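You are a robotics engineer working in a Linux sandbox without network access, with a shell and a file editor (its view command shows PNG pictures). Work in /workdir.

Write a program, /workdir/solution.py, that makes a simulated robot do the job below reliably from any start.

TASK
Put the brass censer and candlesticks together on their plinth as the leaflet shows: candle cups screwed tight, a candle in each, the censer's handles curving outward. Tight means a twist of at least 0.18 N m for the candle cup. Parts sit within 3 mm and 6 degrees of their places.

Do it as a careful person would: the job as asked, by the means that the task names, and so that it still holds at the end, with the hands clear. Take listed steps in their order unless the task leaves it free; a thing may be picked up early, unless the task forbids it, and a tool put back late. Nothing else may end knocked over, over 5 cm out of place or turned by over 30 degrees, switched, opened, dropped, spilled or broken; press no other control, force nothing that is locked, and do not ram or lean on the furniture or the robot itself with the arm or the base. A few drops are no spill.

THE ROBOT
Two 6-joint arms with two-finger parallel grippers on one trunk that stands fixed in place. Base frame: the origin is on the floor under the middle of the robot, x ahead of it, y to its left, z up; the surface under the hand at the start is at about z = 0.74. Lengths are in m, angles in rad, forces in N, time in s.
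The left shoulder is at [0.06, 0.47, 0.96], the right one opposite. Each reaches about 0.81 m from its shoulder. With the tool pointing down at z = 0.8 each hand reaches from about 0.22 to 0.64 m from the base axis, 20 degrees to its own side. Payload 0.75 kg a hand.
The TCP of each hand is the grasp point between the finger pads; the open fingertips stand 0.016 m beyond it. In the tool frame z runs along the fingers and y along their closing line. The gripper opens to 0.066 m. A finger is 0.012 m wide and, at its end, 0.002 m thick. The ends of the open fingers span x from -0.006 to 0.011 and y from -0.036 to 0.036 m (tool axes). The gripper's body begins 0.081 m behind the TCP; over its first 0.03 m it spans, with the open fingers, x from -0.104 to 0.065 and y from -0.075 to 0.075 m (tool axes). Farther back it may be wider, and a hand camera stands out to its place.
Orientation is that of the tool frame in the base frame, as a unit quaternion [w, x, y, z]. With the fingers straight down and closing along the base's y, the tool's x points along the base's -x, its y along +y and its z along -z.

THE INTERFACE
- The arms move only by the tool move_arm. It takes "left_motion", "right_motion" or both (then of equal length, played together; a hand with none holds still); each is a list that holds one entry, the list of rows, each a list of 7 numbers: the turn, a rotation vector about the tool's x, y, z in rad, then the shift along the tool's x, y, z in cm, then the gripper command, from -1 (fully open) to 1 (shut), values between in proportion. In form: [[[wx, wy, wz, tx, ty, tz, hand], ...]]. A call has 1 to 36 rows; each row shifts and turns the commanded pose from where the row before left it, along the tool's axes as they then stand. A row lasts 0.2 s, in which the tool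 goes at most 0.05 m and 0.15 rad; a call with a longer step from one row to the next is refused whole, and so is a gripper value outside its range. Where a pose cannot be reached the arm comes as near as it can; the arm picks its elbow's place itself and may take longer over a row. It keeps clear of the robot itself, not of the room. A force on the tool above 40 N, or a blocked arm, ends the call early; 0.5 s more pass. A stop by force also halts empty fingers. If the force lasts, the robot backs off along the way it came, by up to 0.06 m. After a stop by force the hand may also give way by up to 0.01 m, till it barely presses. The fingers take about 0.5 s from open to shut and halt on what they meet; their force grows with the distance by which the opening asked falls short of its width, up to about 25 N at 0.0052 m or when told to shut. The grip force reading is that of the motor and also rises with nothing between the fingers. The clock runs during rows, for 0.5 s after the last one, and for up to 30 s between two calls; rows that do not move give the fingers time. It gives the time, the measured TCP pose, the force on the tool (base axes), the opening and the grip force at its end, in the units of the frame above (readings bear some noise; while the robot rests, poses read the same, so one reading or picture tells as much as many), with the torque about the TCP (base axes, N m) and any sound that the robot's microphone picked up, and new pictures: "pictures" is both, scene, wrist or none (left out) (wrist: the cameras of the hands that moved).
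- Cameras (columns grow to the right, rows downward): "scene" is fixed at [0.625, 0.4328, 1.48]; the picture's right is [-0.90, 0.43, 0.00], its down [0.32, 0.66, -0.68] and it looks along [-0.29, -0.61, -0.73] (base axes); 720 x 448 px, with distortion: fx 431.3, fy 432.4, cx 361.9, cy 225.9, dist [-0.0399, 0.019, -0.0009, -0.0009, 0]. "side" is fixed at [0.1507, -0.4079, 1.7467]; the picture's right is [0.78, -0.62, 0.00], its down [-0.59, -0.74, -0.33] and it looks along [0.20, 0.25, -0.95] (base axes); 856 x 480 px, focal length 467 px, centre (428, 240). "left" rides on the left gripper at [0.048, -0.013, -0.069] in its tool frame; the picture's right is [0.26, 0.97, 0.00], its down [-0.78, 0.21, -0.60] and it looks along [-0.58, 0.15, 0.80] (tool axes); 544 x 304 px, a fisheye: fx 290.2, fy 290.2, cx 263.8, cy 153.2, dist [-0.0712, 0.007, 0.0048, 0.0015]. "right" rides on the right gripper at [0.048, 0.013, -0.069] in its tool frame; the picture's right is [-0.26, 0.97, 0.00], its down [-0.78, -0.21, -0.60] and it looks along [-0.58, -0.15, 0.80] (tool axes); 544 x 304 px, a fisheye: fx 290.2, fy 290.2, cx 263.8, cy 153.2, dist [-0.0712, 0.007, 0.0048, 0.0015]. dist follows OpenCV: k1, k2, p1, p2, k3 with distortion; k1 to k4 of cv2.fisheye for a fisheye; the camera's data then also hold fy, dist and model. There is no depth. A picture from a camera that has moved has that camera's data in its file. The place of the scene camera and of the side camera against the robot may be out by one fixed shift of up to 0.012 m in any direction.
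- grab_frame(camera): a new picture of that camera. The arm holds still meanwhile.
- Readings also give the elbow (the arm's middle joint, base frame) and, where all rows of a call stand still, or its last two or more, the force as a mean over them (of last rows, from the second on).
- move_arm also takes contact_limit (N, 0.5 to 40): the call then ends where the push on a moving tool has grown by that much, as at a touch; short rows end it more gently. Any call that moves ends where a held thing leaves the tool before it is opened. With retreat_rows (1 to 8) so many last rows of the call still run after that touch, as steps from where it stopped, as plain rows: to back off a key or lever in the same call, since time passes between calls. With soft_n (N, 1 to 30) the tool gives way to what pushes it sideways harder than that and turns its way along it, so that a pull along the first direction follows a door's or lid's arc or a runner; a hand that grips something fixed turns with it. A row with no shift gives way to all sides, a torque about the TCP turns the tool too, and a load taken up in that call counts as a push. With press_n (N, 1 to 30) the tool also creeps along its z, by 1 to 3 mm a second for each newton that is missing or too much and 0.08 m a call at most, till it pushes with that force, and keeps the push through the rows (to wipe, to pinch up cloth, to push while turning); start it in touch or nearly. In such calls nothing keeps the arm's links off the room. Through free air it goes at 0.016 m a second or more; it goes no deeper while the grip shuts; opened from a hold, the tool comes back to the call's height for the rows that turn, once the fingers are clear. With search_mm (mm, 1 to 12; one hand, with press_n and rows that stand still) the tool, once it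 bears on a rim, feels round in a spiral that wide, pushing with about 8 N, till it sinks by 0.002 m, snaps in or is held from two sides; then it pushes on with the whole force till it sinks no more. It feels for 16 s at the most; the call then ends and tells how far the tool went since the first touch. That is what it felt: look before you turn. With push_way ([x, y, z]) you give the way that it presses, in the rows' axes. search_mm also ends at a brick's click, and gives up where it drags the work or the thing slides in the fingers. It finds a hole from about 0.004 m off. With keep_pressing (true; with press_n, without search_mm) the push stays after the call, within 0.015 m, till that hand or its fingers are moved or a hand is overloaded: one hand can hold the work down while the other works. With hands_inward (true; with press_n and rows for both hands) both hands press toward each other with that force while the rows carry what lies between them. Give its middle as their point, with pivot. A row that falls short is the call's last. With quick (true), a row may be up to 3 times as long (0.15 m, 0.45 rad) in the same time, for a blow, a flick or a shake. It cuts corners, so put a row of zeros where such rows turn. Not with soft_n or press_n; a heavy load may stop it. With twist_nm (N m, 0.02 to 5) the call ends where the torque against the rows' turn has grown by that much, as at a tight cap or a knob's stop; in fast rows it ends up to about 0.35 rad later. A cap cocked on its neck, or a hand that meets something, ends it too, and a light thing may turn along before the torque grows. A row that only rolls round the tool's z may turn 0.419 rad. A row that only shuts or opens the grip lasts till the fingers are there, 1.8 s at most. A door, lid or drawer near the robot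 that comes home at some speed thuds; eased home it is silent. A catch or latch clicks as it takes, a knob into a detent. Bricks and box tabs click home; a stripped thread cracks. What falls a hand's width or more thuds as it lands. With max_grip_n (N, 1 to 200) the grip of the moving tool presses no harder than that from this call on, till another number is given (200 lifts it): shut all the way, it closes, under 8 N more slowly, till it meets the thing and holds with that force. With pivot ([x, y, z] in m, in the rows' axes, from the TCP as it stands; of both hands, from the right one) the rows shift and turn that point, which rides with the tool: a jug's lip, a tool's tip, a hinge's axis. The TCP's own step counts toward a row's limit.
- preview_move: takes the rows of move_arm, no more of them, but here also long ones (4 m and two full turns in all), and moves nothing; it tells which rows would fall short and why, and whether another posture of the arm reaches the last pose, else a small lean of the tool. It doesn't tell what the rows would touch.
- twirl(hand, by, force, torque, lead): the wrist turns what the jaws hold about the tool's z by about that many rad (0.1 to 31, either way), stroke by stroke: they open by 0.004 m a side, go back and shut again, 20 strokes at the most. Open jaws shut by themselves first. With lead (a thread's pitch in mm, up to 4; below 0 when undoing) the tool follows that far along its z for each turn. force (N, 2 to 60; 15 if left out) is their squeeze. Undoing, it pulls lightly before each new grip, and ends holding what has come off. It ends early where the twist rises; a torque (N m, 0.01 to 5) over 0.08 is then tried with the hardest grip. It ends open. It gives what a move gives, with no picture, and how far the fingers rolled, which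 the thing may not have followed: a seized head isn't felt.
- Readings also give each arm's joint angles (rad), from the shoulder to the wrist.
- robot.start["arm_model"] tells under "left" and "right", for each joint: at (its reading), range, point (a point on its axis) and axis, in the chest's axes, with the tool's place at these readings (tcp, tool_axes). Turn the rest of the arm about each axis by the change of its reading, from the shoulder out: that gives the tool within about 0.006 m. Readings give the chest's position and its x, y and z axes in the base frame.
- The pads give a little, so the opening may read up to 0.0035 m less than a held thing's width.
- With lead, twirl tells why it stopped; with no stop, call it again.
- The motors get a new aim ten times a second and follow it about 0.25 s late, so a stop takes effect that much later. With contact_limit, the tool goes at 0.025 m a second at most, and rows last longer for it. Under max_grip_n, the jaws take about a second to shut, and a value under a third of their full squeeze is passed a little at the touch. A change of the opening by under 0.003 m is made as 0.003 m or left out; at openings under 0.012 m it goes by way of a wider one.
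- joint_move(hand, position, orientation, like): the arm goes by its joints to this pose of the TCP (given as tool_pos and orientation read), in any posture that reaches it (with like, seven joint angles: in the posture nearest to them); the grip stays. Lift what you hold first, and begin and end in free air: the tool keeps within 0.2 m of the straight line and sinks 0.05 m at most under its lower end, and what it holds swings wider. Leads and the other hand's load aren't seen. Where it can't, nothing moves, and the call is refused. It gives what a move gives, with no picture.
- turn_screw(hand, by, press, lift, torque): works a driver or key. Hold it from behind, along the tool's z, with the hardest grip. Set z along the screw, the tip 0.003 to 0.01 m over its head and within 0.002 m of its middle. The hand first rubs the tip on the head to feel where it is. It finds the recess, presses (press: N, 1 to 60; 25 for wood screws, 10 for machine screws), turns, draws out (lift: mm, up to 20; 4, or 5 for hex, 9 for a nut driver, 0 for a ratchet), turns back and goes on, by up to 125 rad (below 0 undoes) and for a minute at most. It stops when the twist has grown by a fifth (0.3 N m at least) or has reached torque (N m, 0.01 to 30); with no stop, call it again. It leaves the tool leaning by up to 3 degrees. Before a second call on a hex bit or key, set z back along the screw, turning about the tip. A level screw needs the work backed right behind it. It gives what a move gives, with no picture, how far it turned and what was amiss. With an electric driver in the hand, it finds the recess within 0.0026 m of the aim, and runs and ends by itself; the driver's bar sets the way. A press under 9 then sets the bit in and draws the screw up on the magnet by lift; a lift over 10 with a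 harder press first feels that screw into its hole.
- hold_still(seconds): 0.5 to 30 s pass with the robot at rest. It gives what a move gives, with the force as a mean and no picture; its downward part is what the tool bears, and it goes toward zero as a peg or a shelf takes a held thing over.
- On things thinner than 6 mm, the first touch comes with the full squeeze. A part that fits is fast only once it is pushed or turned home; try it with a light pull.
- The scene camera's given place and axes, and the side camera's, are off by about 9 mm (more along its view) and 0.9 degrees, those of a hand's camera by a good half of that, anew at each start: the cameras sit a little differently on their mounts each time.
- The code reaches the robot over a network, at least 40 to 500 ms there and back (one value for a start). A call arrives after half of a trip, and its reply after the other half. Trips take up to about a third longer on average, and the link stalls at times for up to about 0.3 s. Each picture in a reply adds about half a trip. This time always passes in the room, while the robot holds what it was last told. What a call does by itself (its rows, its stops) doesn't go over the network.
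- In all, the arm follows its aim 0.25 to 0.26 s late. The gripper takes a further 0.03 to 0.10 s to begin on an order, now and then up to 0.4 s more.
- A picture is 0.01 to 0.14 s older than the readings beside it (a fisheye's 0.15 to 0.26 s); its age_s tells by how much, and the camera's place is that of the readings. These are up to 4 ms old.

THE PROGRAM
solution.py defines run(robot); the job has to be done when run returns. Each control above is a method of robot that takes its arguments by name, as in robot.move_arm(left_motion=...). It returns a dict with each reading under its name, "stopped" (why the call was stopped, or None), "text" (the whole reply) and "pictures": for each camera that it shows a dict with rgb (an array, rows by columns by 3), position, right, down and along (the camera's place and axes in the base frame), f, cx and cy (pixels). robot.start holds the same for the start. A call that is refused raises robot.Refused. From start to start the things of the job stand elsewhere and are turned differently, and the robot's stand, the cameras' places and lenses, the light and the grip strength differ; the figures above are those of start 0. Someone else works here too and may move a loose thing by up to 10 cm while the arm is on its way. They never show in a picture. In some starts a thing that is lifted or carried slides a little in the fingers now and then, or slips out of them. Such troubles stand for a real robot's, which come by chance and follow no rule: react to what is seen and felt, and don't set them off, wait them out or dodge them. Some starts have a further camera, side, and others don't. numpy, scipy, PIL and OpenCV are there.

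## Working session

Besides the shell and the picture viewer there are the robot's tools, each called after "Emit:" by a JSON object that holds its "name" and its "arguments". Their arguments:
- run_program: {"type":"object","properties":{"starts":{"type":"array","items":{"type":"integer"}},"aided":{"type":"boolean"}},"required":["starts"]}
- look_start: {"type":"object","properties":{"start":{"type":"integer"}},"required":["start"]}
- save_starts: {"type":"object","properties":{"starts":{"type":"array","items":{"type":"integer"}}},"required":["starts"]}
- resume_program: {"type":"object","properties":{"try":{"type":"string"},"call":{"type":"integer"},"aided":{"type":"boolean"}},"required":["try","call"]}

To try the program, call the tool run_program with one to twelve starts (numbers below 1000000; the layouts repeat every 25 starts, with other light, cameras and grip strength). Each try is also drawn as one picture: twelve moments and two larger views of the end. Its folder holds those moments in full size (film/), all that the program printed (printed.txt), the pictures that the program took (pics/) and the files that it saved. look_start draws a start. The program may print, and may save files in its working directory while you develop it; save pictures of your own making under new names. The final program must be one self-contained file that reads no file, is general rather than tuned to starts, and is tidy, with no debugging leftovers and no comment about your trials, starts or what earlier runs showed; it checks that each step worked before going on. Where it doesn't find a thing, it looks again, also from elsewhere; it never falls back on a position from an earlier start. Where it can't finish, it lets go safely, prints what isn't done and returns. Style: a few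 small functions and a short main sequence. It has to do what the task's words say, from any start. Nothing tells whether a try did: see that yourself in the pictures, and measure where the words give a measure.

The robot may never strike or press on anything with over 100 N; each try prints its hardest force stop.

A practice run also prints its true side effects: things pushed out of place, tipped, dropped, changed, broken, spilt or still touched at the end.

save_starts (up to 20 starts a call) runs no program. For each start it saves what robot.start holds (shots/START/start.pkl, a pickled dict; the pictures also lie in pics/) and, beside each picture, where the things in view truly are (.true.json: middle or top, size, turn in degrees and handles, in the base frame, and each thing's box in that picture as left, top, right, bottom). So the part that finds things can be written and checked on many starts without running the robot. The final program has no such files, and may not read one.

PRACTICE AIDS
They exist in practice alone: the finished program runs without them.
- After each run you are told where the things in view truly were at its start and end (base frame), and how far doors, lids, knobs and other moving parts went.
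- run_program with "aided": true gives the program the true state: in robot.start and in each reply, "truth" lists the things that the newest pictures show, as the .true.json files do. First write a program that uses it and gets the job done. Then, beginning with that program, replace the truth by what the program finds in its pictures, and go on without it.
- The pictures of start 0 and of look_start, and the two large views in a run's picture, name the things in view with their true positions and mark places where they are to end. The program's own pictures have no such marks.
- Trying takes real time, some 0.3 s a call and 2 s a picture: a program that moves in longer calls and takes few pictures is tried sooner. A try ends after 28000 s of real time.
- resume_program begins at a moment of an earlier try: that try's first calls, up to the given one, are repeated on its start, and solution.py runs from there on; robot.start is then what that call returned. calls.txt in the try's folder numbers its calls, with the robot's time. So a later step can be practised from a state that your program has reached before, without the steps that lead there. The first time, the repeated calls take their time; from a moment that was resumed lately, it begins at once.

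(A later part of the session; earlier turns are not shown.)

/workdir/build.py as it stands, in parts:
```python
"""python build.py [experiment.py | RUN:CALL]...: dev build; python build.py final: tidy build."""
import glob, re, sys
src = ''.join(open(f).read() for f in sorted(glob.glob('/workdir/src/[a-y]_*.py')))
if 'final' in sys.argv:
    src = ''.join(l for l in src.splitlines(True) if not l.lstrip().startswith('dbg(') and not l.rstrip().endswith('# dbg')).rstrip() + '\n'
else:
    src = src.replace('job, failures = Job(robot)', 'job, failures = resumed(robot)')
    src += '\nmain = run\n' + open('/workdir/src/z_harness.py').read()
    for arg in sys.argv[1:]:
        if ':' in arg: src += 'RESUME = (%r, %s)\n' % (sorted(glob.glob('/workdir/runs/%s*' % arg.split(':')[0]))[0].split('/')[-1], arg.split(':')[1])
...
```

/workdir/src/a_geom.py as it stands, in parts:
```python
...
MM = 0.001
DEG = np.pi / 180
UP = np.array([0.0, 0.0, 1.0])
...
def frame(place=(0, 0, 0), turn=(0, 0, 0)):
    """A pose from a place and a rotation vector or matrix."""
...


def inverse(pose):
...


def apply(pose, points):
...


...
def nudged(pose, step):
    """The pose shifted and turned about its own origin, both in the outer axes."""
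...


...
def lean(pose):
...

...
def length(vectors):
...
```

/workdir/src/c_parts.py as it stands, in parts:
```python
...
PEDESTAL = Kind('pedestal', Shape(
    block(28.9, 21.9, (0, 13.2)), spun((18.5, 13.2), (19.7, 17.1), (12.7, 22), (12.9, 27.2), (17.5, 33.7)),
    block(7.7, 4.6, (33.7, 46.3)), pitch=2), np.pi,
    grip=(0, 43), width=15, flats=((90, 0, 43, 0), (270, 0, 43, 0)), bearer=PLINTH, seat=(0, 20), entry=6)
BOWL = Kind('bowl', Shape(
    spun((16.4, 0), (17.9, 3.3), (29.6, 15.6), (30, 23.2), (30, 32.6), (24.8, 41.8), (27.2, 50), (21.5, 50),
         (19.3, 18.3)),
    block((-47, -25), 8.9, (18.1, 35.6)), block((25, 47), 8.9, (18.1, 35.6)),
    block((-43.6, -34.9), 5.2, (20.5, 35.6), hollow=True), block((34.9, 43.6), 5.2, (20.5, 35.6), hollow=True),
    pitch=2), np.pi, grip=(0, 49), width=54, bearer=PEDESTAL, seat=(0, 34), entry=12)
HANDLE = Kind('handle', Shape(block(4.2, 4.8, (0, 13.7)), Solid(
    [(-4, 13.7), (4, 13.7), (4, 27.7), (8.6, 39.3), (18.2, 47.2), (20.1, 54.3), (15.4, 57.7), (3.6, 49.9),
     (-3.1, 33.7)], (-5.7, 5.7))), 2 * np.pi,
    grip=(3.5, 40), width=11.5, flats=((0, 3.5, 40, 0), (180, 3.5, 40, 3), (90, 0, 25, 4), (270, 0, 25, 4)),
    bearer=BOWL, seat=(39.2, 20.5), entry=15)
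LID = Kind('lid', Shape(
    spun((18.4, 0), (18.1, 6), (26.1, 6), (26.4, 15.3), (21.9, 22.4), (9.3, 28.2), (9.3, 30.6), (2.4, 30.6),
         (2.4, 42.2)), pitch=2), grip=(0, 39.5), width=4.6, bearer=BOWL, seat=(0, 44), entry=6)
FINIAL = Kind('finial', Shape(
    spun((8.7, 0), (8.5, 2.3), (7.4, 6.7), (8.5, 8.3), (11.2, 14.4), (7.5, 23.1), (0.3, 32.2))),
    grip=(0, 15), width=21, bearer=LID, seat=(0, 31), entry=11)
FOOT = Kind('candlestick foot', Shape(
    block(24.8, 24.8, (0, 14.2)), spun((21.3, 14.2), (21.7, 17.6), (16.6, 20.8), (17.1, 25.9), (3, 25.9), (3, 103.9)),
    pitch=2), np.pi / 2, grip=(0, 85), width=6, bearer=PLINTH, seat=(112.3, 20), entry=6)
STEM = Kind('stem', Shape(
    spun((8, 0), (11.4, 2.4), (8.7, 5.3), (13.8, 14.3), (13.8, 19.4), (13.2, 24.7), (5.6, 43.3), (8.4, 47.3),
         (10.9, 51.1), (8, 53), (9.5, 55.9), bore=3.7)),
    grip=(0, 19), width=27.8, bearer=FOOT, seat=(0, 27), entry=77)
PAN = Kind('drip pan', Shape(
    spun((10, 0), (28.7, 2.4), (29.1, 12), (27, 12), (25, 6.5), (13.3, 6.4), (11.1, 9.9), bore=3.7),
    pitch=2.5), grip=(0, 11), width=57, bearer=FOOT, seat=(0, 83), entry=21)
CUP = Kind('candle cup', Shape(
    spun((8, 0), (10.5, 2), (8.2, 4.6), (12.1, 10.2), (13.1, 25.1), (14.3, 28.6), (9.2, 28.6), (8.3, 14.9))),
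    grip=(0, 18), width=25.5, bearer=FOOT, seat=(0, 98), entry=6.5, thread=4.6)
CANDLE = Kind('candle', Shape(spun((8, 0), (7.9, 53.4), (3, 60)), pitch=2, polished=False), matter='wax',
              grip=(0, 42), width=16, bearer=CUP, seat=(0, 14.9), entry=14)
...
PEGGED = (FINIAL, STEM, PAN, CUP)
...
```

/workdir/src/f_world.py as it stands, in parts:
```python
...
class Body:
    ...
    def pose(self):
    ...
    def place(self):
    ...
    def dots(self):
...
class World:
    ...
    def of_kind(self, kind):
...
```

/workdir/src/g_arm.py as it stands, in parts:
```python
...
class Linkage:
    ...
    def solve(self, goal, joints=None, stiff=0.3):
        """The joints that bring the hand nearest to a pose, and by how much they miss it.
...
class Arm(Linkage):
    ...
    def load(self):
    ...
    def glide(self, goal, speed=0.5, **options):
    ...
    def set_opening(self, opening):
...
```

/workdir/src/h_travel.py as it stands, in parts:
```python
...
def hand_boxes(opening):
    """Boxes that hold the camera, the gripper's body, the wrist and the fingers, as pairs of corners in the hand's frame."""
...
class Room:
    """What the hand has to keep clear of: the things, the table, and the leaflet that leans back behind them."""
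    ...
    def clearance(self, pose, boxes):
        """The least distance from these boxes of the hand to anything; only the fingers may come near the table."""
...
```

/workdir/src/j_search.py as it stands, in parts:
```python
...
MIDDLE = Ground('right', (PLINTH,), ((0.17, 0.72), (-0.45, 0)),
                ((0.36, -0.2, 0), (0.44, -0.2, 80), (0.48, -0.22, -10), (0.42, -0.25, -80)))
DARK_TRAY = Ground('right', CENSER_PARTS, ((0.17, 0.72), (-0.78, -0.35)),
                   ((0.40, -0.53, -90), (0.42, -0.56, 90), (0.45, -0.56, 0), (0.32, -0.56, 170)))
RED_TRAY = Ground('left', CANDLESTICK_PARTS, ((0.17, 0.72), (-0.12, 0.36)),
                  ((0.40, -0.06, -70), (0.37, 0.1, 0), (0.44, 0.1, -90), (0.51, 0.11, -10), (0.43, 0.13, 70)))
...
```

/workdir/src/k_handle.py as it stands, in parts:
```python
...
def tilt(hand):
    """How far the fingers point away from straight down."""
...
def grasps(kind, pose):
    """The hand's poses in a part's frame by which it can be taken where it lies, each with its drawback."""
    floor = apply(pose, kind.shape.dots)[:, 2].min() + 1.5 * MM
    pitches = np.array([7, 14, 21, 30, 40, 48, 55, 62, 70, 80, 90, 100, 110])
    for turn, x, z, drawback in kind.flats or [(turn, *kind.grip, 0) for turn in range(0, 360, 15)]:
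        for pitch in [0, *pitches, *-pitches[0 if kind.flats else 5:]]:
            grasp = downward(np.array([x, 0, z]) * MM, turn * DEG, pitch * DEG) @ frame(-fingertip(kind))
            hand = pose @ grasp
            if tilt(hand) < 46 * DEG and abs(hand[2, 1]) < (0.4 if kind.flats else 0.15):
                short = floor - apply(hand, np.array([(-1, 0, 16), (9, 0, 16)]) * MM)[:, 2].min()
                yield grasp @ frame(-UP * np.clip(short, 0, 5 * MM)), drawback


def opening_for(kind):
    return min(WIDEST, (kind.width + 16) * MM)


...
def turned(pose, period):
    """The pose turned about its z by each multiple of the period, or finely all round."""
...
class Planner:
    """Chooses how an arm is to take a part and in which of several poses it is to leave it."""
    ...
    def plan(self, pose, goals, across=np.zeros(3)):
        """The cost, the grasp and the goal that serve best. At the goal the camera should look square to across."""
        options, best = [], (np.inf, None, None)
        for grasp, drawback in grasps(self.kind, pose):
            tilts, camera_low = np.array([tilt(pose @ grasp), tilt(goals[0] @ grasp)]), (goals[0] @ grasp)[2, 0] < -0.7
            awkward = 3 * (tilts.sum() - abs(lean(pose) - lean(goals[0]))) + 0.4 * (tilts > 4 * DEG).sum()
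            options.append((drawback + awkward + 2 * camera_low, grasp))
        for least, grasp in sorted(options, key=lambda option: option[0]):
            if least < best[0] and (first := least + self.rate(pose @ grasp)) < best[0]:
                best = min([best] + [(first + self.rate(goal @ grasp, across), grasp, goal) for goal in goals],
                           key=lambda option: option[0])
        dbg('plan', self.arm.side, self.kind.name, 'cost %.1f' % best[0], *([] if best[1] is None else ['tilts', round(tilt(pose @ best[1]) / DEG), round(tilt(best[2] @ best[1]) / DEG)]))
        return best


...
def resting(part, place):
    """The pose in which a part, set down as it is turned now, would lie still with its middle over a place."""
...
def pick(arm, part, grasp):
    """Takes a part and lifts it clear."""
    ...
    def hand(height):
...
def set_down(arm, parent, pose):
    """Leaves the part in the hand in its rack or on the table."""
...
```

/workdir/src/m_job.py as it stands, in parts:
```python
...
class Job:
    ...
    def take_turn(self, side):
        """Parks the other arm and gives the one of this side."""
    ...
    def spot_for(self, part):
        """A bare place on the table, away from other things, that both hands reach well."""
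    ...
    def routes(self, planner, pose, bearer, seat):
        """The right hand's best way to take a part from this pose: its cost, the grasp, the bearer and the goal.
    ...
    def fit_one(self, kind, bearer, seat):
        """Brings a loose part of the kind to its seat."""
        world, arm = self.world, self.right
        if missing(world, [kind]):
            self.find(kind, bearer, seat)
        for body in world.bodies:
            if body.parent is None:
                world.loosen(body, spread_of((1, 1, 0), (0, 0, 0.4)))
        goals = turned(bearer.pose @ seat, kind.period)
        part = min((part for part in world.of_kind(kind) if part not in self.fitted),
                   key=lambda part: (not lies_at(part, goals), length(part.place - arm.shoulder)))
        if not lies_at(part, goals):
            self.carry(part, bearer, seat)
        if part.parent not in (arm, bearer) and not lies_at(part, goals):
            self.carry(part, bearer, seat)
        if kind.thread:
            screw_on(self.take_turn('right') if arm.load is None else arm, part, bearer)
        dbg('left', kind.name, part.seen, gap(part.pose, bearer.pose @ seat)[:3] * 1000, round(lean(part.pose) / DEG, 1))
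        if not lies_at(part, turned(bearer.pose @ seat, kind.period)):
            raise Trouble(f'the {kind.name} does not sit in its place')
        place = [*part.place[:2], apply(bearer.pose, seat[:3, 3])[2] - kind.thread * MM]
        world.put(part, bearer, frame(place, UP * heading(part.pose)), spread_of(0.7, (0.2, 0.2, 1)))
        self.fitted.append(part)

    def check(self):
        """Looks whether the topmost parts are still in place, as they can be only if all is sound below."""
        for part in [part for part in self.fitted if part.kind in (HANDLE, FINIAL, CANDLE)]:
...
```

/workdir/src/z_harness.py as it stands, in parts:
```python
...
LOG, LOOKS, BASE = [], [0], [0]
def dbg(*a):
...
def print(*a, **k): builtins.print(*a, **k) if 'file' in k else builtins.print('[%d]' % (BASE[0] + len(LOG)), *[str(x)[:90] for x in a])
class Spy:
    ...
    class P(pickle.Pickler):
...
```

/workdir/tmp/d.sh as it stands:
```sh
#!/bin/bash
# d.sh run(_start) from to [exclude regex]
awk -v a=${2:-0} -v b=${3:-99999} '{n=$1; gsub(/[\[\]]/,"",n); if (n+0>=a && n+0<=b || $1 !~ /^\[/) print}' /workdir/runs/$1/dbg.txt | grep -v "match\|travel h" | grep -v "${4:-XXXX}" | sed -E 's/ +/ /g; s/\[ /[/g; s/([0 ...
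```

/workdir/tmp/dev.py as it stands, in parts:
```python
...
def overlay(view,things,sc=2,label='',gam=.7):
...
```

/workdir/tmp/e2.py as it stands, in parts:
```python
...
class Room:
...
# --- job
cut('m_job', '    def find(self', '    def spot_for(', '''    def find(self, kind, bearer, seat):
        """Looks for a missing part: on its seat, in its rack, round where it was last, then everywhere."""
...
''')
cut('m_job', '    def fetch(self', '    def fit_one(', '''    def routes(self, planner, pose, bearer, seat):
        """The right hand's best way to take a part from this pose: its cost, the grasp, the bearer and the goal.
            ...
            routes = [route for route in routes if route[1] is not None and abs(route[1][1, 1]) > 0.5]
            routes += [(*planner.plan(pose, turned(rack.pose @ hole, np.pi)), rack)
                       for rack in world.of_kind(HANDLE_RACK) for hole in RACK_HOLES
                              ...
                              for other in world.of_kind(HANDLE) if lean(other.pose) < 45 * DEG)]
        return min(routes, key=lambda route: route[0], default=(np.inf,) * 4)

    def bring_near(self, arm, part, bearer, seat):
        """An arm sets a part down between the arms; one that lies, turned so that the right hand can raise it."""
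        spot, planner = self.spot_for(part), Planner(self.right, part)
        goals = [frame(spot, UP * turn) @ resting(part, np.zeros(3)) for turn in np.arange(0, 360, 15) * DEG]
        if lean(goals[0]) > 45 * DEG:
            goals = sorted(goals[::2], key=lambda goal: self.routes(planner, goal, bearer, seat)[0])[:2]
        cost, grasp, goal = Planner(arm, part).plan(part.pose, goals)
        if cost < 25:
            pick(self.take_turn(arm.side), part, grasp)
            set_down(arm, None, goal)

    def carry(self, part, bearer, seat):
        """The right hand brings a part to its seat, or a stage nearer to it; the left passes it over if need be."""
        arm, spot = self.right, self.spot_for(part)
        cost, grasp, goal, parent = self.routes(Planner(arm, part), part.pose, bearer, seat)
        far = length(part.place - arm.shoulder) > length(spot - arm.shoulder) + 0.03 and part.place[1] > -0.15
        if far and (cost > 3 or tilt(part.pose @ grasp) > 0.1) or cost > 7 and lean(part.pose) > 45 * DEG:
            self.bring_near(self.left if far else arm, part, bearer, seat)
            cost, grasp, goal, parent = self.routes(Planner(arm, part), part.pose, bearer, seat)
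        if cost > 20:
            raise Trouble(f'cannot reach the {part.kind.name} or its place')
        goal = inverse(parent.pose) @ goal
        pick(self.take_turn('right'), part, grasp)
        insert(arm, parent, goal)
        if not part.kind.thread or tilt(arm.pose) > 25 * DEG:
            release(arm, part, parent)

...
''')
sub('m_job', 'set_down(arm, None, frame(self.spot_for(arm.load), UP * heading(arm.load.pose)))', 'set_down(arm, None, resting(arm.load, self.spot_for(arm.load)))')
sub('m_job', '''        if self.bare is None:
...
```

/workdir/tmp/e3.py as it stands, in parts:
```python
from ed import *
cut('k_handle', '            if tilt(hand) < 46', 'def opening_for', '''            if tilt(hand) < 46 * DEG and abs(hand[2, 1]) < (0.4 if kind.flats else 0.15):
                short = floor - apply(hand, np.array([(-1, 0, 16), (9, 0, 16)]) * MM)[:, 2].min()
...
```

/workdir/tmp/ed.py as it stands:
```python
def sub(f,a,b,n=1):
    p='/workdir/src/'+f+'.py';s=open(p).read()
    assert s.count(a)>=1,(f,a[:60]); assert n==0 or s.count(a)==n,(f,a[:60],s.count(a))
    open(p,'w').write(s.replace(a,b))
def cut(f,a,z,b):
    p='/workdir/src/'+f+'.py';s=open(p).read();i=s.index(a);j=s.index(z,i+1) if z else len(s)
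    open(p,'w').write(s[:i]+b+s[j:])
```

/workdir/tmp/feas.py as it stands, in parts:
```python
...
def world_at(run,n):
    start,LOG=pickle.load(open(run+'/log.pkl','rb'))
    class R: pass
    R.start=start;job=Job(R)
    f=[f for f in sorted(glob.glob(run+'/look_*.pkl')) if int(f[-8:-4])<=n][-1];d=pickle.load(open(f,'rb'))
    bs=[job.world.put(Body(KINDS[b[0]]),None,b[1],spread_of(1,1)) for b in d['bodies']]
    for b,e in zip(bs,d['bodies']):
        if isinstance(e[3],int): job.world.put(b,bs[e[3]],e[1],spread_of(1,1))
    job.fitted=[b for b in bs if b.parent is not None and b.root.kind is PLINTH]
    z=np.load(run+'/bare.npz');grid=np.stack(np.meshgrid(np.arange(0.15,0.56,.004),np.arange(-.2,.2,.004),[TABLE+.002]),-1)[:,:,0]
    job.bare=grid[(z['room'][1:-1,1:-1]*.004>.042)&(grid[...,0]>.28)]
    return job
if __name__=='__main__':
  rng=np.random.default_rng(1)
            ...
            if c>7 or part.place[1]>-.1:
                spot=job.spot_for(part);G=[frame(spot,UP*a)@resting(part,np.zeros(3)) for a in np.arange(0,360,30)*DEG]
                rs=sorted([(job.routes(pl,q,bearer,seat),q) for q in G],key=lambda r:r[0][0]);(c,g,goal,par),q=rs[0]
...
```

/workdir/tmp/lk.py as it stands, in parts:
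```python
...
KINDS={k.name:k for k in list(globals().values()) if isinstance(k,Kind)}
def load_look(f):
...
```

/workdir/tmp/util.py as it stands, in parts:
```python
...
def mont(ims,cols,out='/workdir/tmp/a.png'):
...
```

```bash
cd /workdir/tmp && cat > e4.py <<'E'
from ed import *
cut('k_handle', '            if tilt(hand) < 46', 'def opening_for', '''            if tilt(hand) < 46 * DEG and abs(hand[2, 1]) < 0.55:
                short = floor - apply(hand, tips)[:, 2].min()
                askew = abs(hand[2, 1]) * (12 if kind.flats else 5)
                yield grasp @ frame(-UP * np.clip(short, 0, 5 * MM)), drawback + askew + max(short / MM - 5, 0)


''')
sub('k_handle', '''    pitches = np.array([7, 14''', '''    tips = np.array([(x * MM, side * opening_for(kind) / 2, 16 * MM) for x in (-1, 9) for side in (-1, 1)])
    pitches = np.array([7, 14''')
sub('k_handle', 'floor = apply(pose, kind.shape.dots)[:, 2].min() + 1.5 * MM', 'floor = apply(pose, kind.shape.dots)[:, 2].min() + MM')
cut('m_job', '    def spot_for(', '    def routes(', '''    def spots(self, part, giver):
        """A few bare places, away from other things, that this hand and the right one reach well; the best first."""
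        room = KDTree(Room(self.world, part).dots[:, :2]).query(self.bare[:, :2])[0]
        stretch = np.maximum(*[length(self.bare - arm.shoulder) for arm in (giver, self.right)]).clip(0.48)
        spots = []
        for index in np.argsort(stretch + 3 * np.maximum(0.06 - room, 0) + (room < 0.04)):
            if not spots or room[index] > 0.04 and length(self.bare[index] - spots).min() > 0.04:
                spots.append(self.bare[index])
        return spots[:4]

''')
cut('m_job', '    def bring_near(', '    def carry(', '''    def bring_near(self, arm, part, bearer, seat):
        """An arm sets a part down on a bare place; one that lies, turned so that the right hand can raise it."""
        giver, taker, spots = Planner(arm, part), Planner(self.right, part), self.spots(part, arm)
        rest = resting(part, np.zeros(3))
        if lean(rest) < 45 * DEG:
            cost, grasp, goal = giver.plan(part.pose, turned(frame(spots[0]) @ rest, 0))
        else:
            ways = [giver.plan(part.pose, [frame(spot, UP * turn * DEG) @ rest])
                    for spot in spots for turn in range(0, 360, 30)]
            cost, grasp, goal = min(ways, key=lambda way: way[0] + (
                self.routes(taker, way[2], bearer, seat)[0] if way[0] < 25 else 1000))
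        if cost < 25:
            pick(self.take_turn(arm.side), part, grasp)
            set_down(arm, None, goal)

''')
sub('m_job', 'arm, spot = self.right, self.spot_for(part)', 'arm, spot = self.right, self.spots(part, self.left)[0]')
sub('m_job', 'self.spot_for(arm.load)', 'self.spots(arm.load, arm)[0]')
sub('m_job', 'routes += [(*planner.plan(pose, turned(rack.pose @ hole, np.pi)), rack)', 'routes += [(*planner.plan(pose, turned(rack.pose @ hole, np.pi)), rack)')
sub('m_job', 'return min(routes, key=lambda route: route[0], default', 'return min(routes, key=lambda route: route[0] + 2 * (route[3] is not bearer), default')
sub('m_job', '''        self.fitted.append(part)
''', '''        self.fitted.append(part)
        if kind in (PEDESTAL, BOWL, LID, FOOT) and part.origin and lean(part.origin[1]) < 5 * DEG:
            self.bare = np.vstack([self.bare, part.origin[1][:3, 3]])
''')
sub('k_handle', "        dbg('plan', self.arm.side", "        if len(goals) > 2: dbg('plan', self.arm.side") if 0 else 0
sub('k_handle', '''        dbg('plan', self.arm.side, self.kind.name, 'cost %.1f' % best[0], *([] if best[1] is None else ['tilts', round(tilt(pose @ best[1]) / DEG), round(tilt(best[2] @ best[1]) / DEG)]))
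''', '')
sub('m_job', '''        if cost < 25:
''', '''        dbg('near', arm.side, part.kind.name, 'cost %.1f' % cost, cost < 25 and (round(tilt(part.pose @ grasp) / DEG), round(tilt(goal @ grasp) / DEG), goal[:3, 3].round(3)))
        if cost < 25:
''')
sub('m_job', '''        goal = inverse(parent.pose) @ goal
''', '''        dbg('plan', part.kind.name, 'cost %.1f' % cost, round(tilt(part.pose @ grasp) / DEG), round(tilt(goal @ grasp) / DEG), parent.kind.name)
        goal = inverse(parent.pose) @ goal
''')
s=open('feas.py').read()
i=s.index("                spot=job.spot_for");j=s.index("                s+='>")
s=s[:i]+'''                arm=job.left if part.place[1]>-.1 else job.right;gv=Planner(arm,part);rest=resting(part,np.zeros(3))
                ways=[gv.plan(pose,[frame(spot,UP*a*DEG)@rest]) for spot in job.spots(part,arm) for a in range(0,360,30)]
                c1,g1,q=min(ways,key=lambda w:w[0]+(job.routes(pl,w[2],bearer,seat)[0] if w[0]<25 else 1000));c,g,goal,par=job.routes(pl,q,bearer,seat)
'''+s[j:]
s=s.replace("    return job\n","""    d0=pickle.load(open([f for f in sorted(glob.glob(run+'/look_*.pkl')) if int(f[-8:-4])<=int(re.findall(r'\\[(\\d+)\\] state saved',open(run+'/dbg.txt').read())[0])][-1],'rb'))
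    job.world.pegs=[b[1][:3,3]+UP*h for b in d0['bodies'] if KINDS[b[0]] in PEGGED for h in (.005,.015,.025)]
    job.bare=np.vstack([job.bare]+[b[1][:3,3] for b in d0['bodies'] if KINDS[b[0]] in (PEDESTAL,BOWL,LID,FOOT) and any(p.kind.name==b[0] for p in job.fitted)])
    return job
""")
open('feas.py','w').write(s)
E
python e4.py; export OMP_NUM_THREADS=1 OPENBLAS_NUM_THREADS=1; (timeout 550 python feas.py handle 2 2 > f0.txt 2>&1 &) ; timeout 550 python feas.py "stem,candle cup,candle" 2 2; sleep 20; cat f0.txt
```

```text
105 stem/l 4(24,69c)>4+2(40,54) | stem/l 99>3+2(40,55) |  cup/l 99>2+2(27,54) |  cup/l 17(34,100c)>2+2(27,54) | ndle/l 99>16+1(0,89) | ndle/l 99>3+1(0,89) 111s
107 stem/l 4(24,70c)>22+2(40,55) | stem/l 53>10+3(40,55) |  cup/l 11(30,90c)>2+2(20,62) |  cup/l 12(16,90c)>2+2(20,62) |  cup/l 72>2+2(27,55) | ndle/l 10(15,88)>6+1(0,88) | ndle/l 88>10+1(0,89) 102s
109 stem/l 44>14+3(40,55) | stem/l 99>11+3(40,54) |  cup/l 3(30,54)>1+2(20,61) |  cup/l 3(36,47)>1+2(20,61) |  cup/l 76>13+2(20,61) | ndle/l 99>5+1(0,90) | ndle/l 41>6+1(0,89) 104s
112 stem/l 6(36,62)>7+3(40,55) | stem/l 99>3+2(40,54) |  cup/l 28>1+2(20,62) |  cup/l 89>13+2(20,62) | ndle/l 99>7+1(20,70) | ndle/l 38>4+1(10,80) 79s
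114 stem/l 2(39,54)>7+3(40,54) | stem/l 99>3+2(40,55) |  cup/l 99>2+2(20,62) |  cup/l 99>2+2(20,62) | ndle/l 99>3+1(0,90) | ndle/l 99>7+1(0,90) 67s
105 ndle/n 15(23,79c)>1+1(33,39c) | ndle/s 32>4+21 | ndle/n 15(3,99c)>1+1(33,40cR) | ndle/s 23>10+12(41,48R) 28s
107 ndle/n 26>13+2(33,40c) | ndle/s 30>6+28 | ndle/n 16(42,61cR)>12+1(33,40cR) | ndle/s 22>11+12(41,47R) 28s
109 ndle/n 15(42,61cR)>1+2(33,40c) | ndle/s 43>16+31 | ndle/n 12(42,61cR)>1+1(33,40cR) | ndle/s 19(41,47R)>4+13(41,47R) 29s
112 ndle/n 19(42,61cR)>13+1(33,40c) | ndle/s 45>16+33 | ndle/n 16(42,61cR)>13+1(33,39cR) | ndle/s 25>16+13(42,47R) 24s
114 ndle/n 19(41,61cR)>3+1(33,39cR) | ndle/s 27>4+21 | ndle/n 16(41,61cR)>3+1(33,40cR) | ndle/s 23>11+13(41,47R) 29s
```

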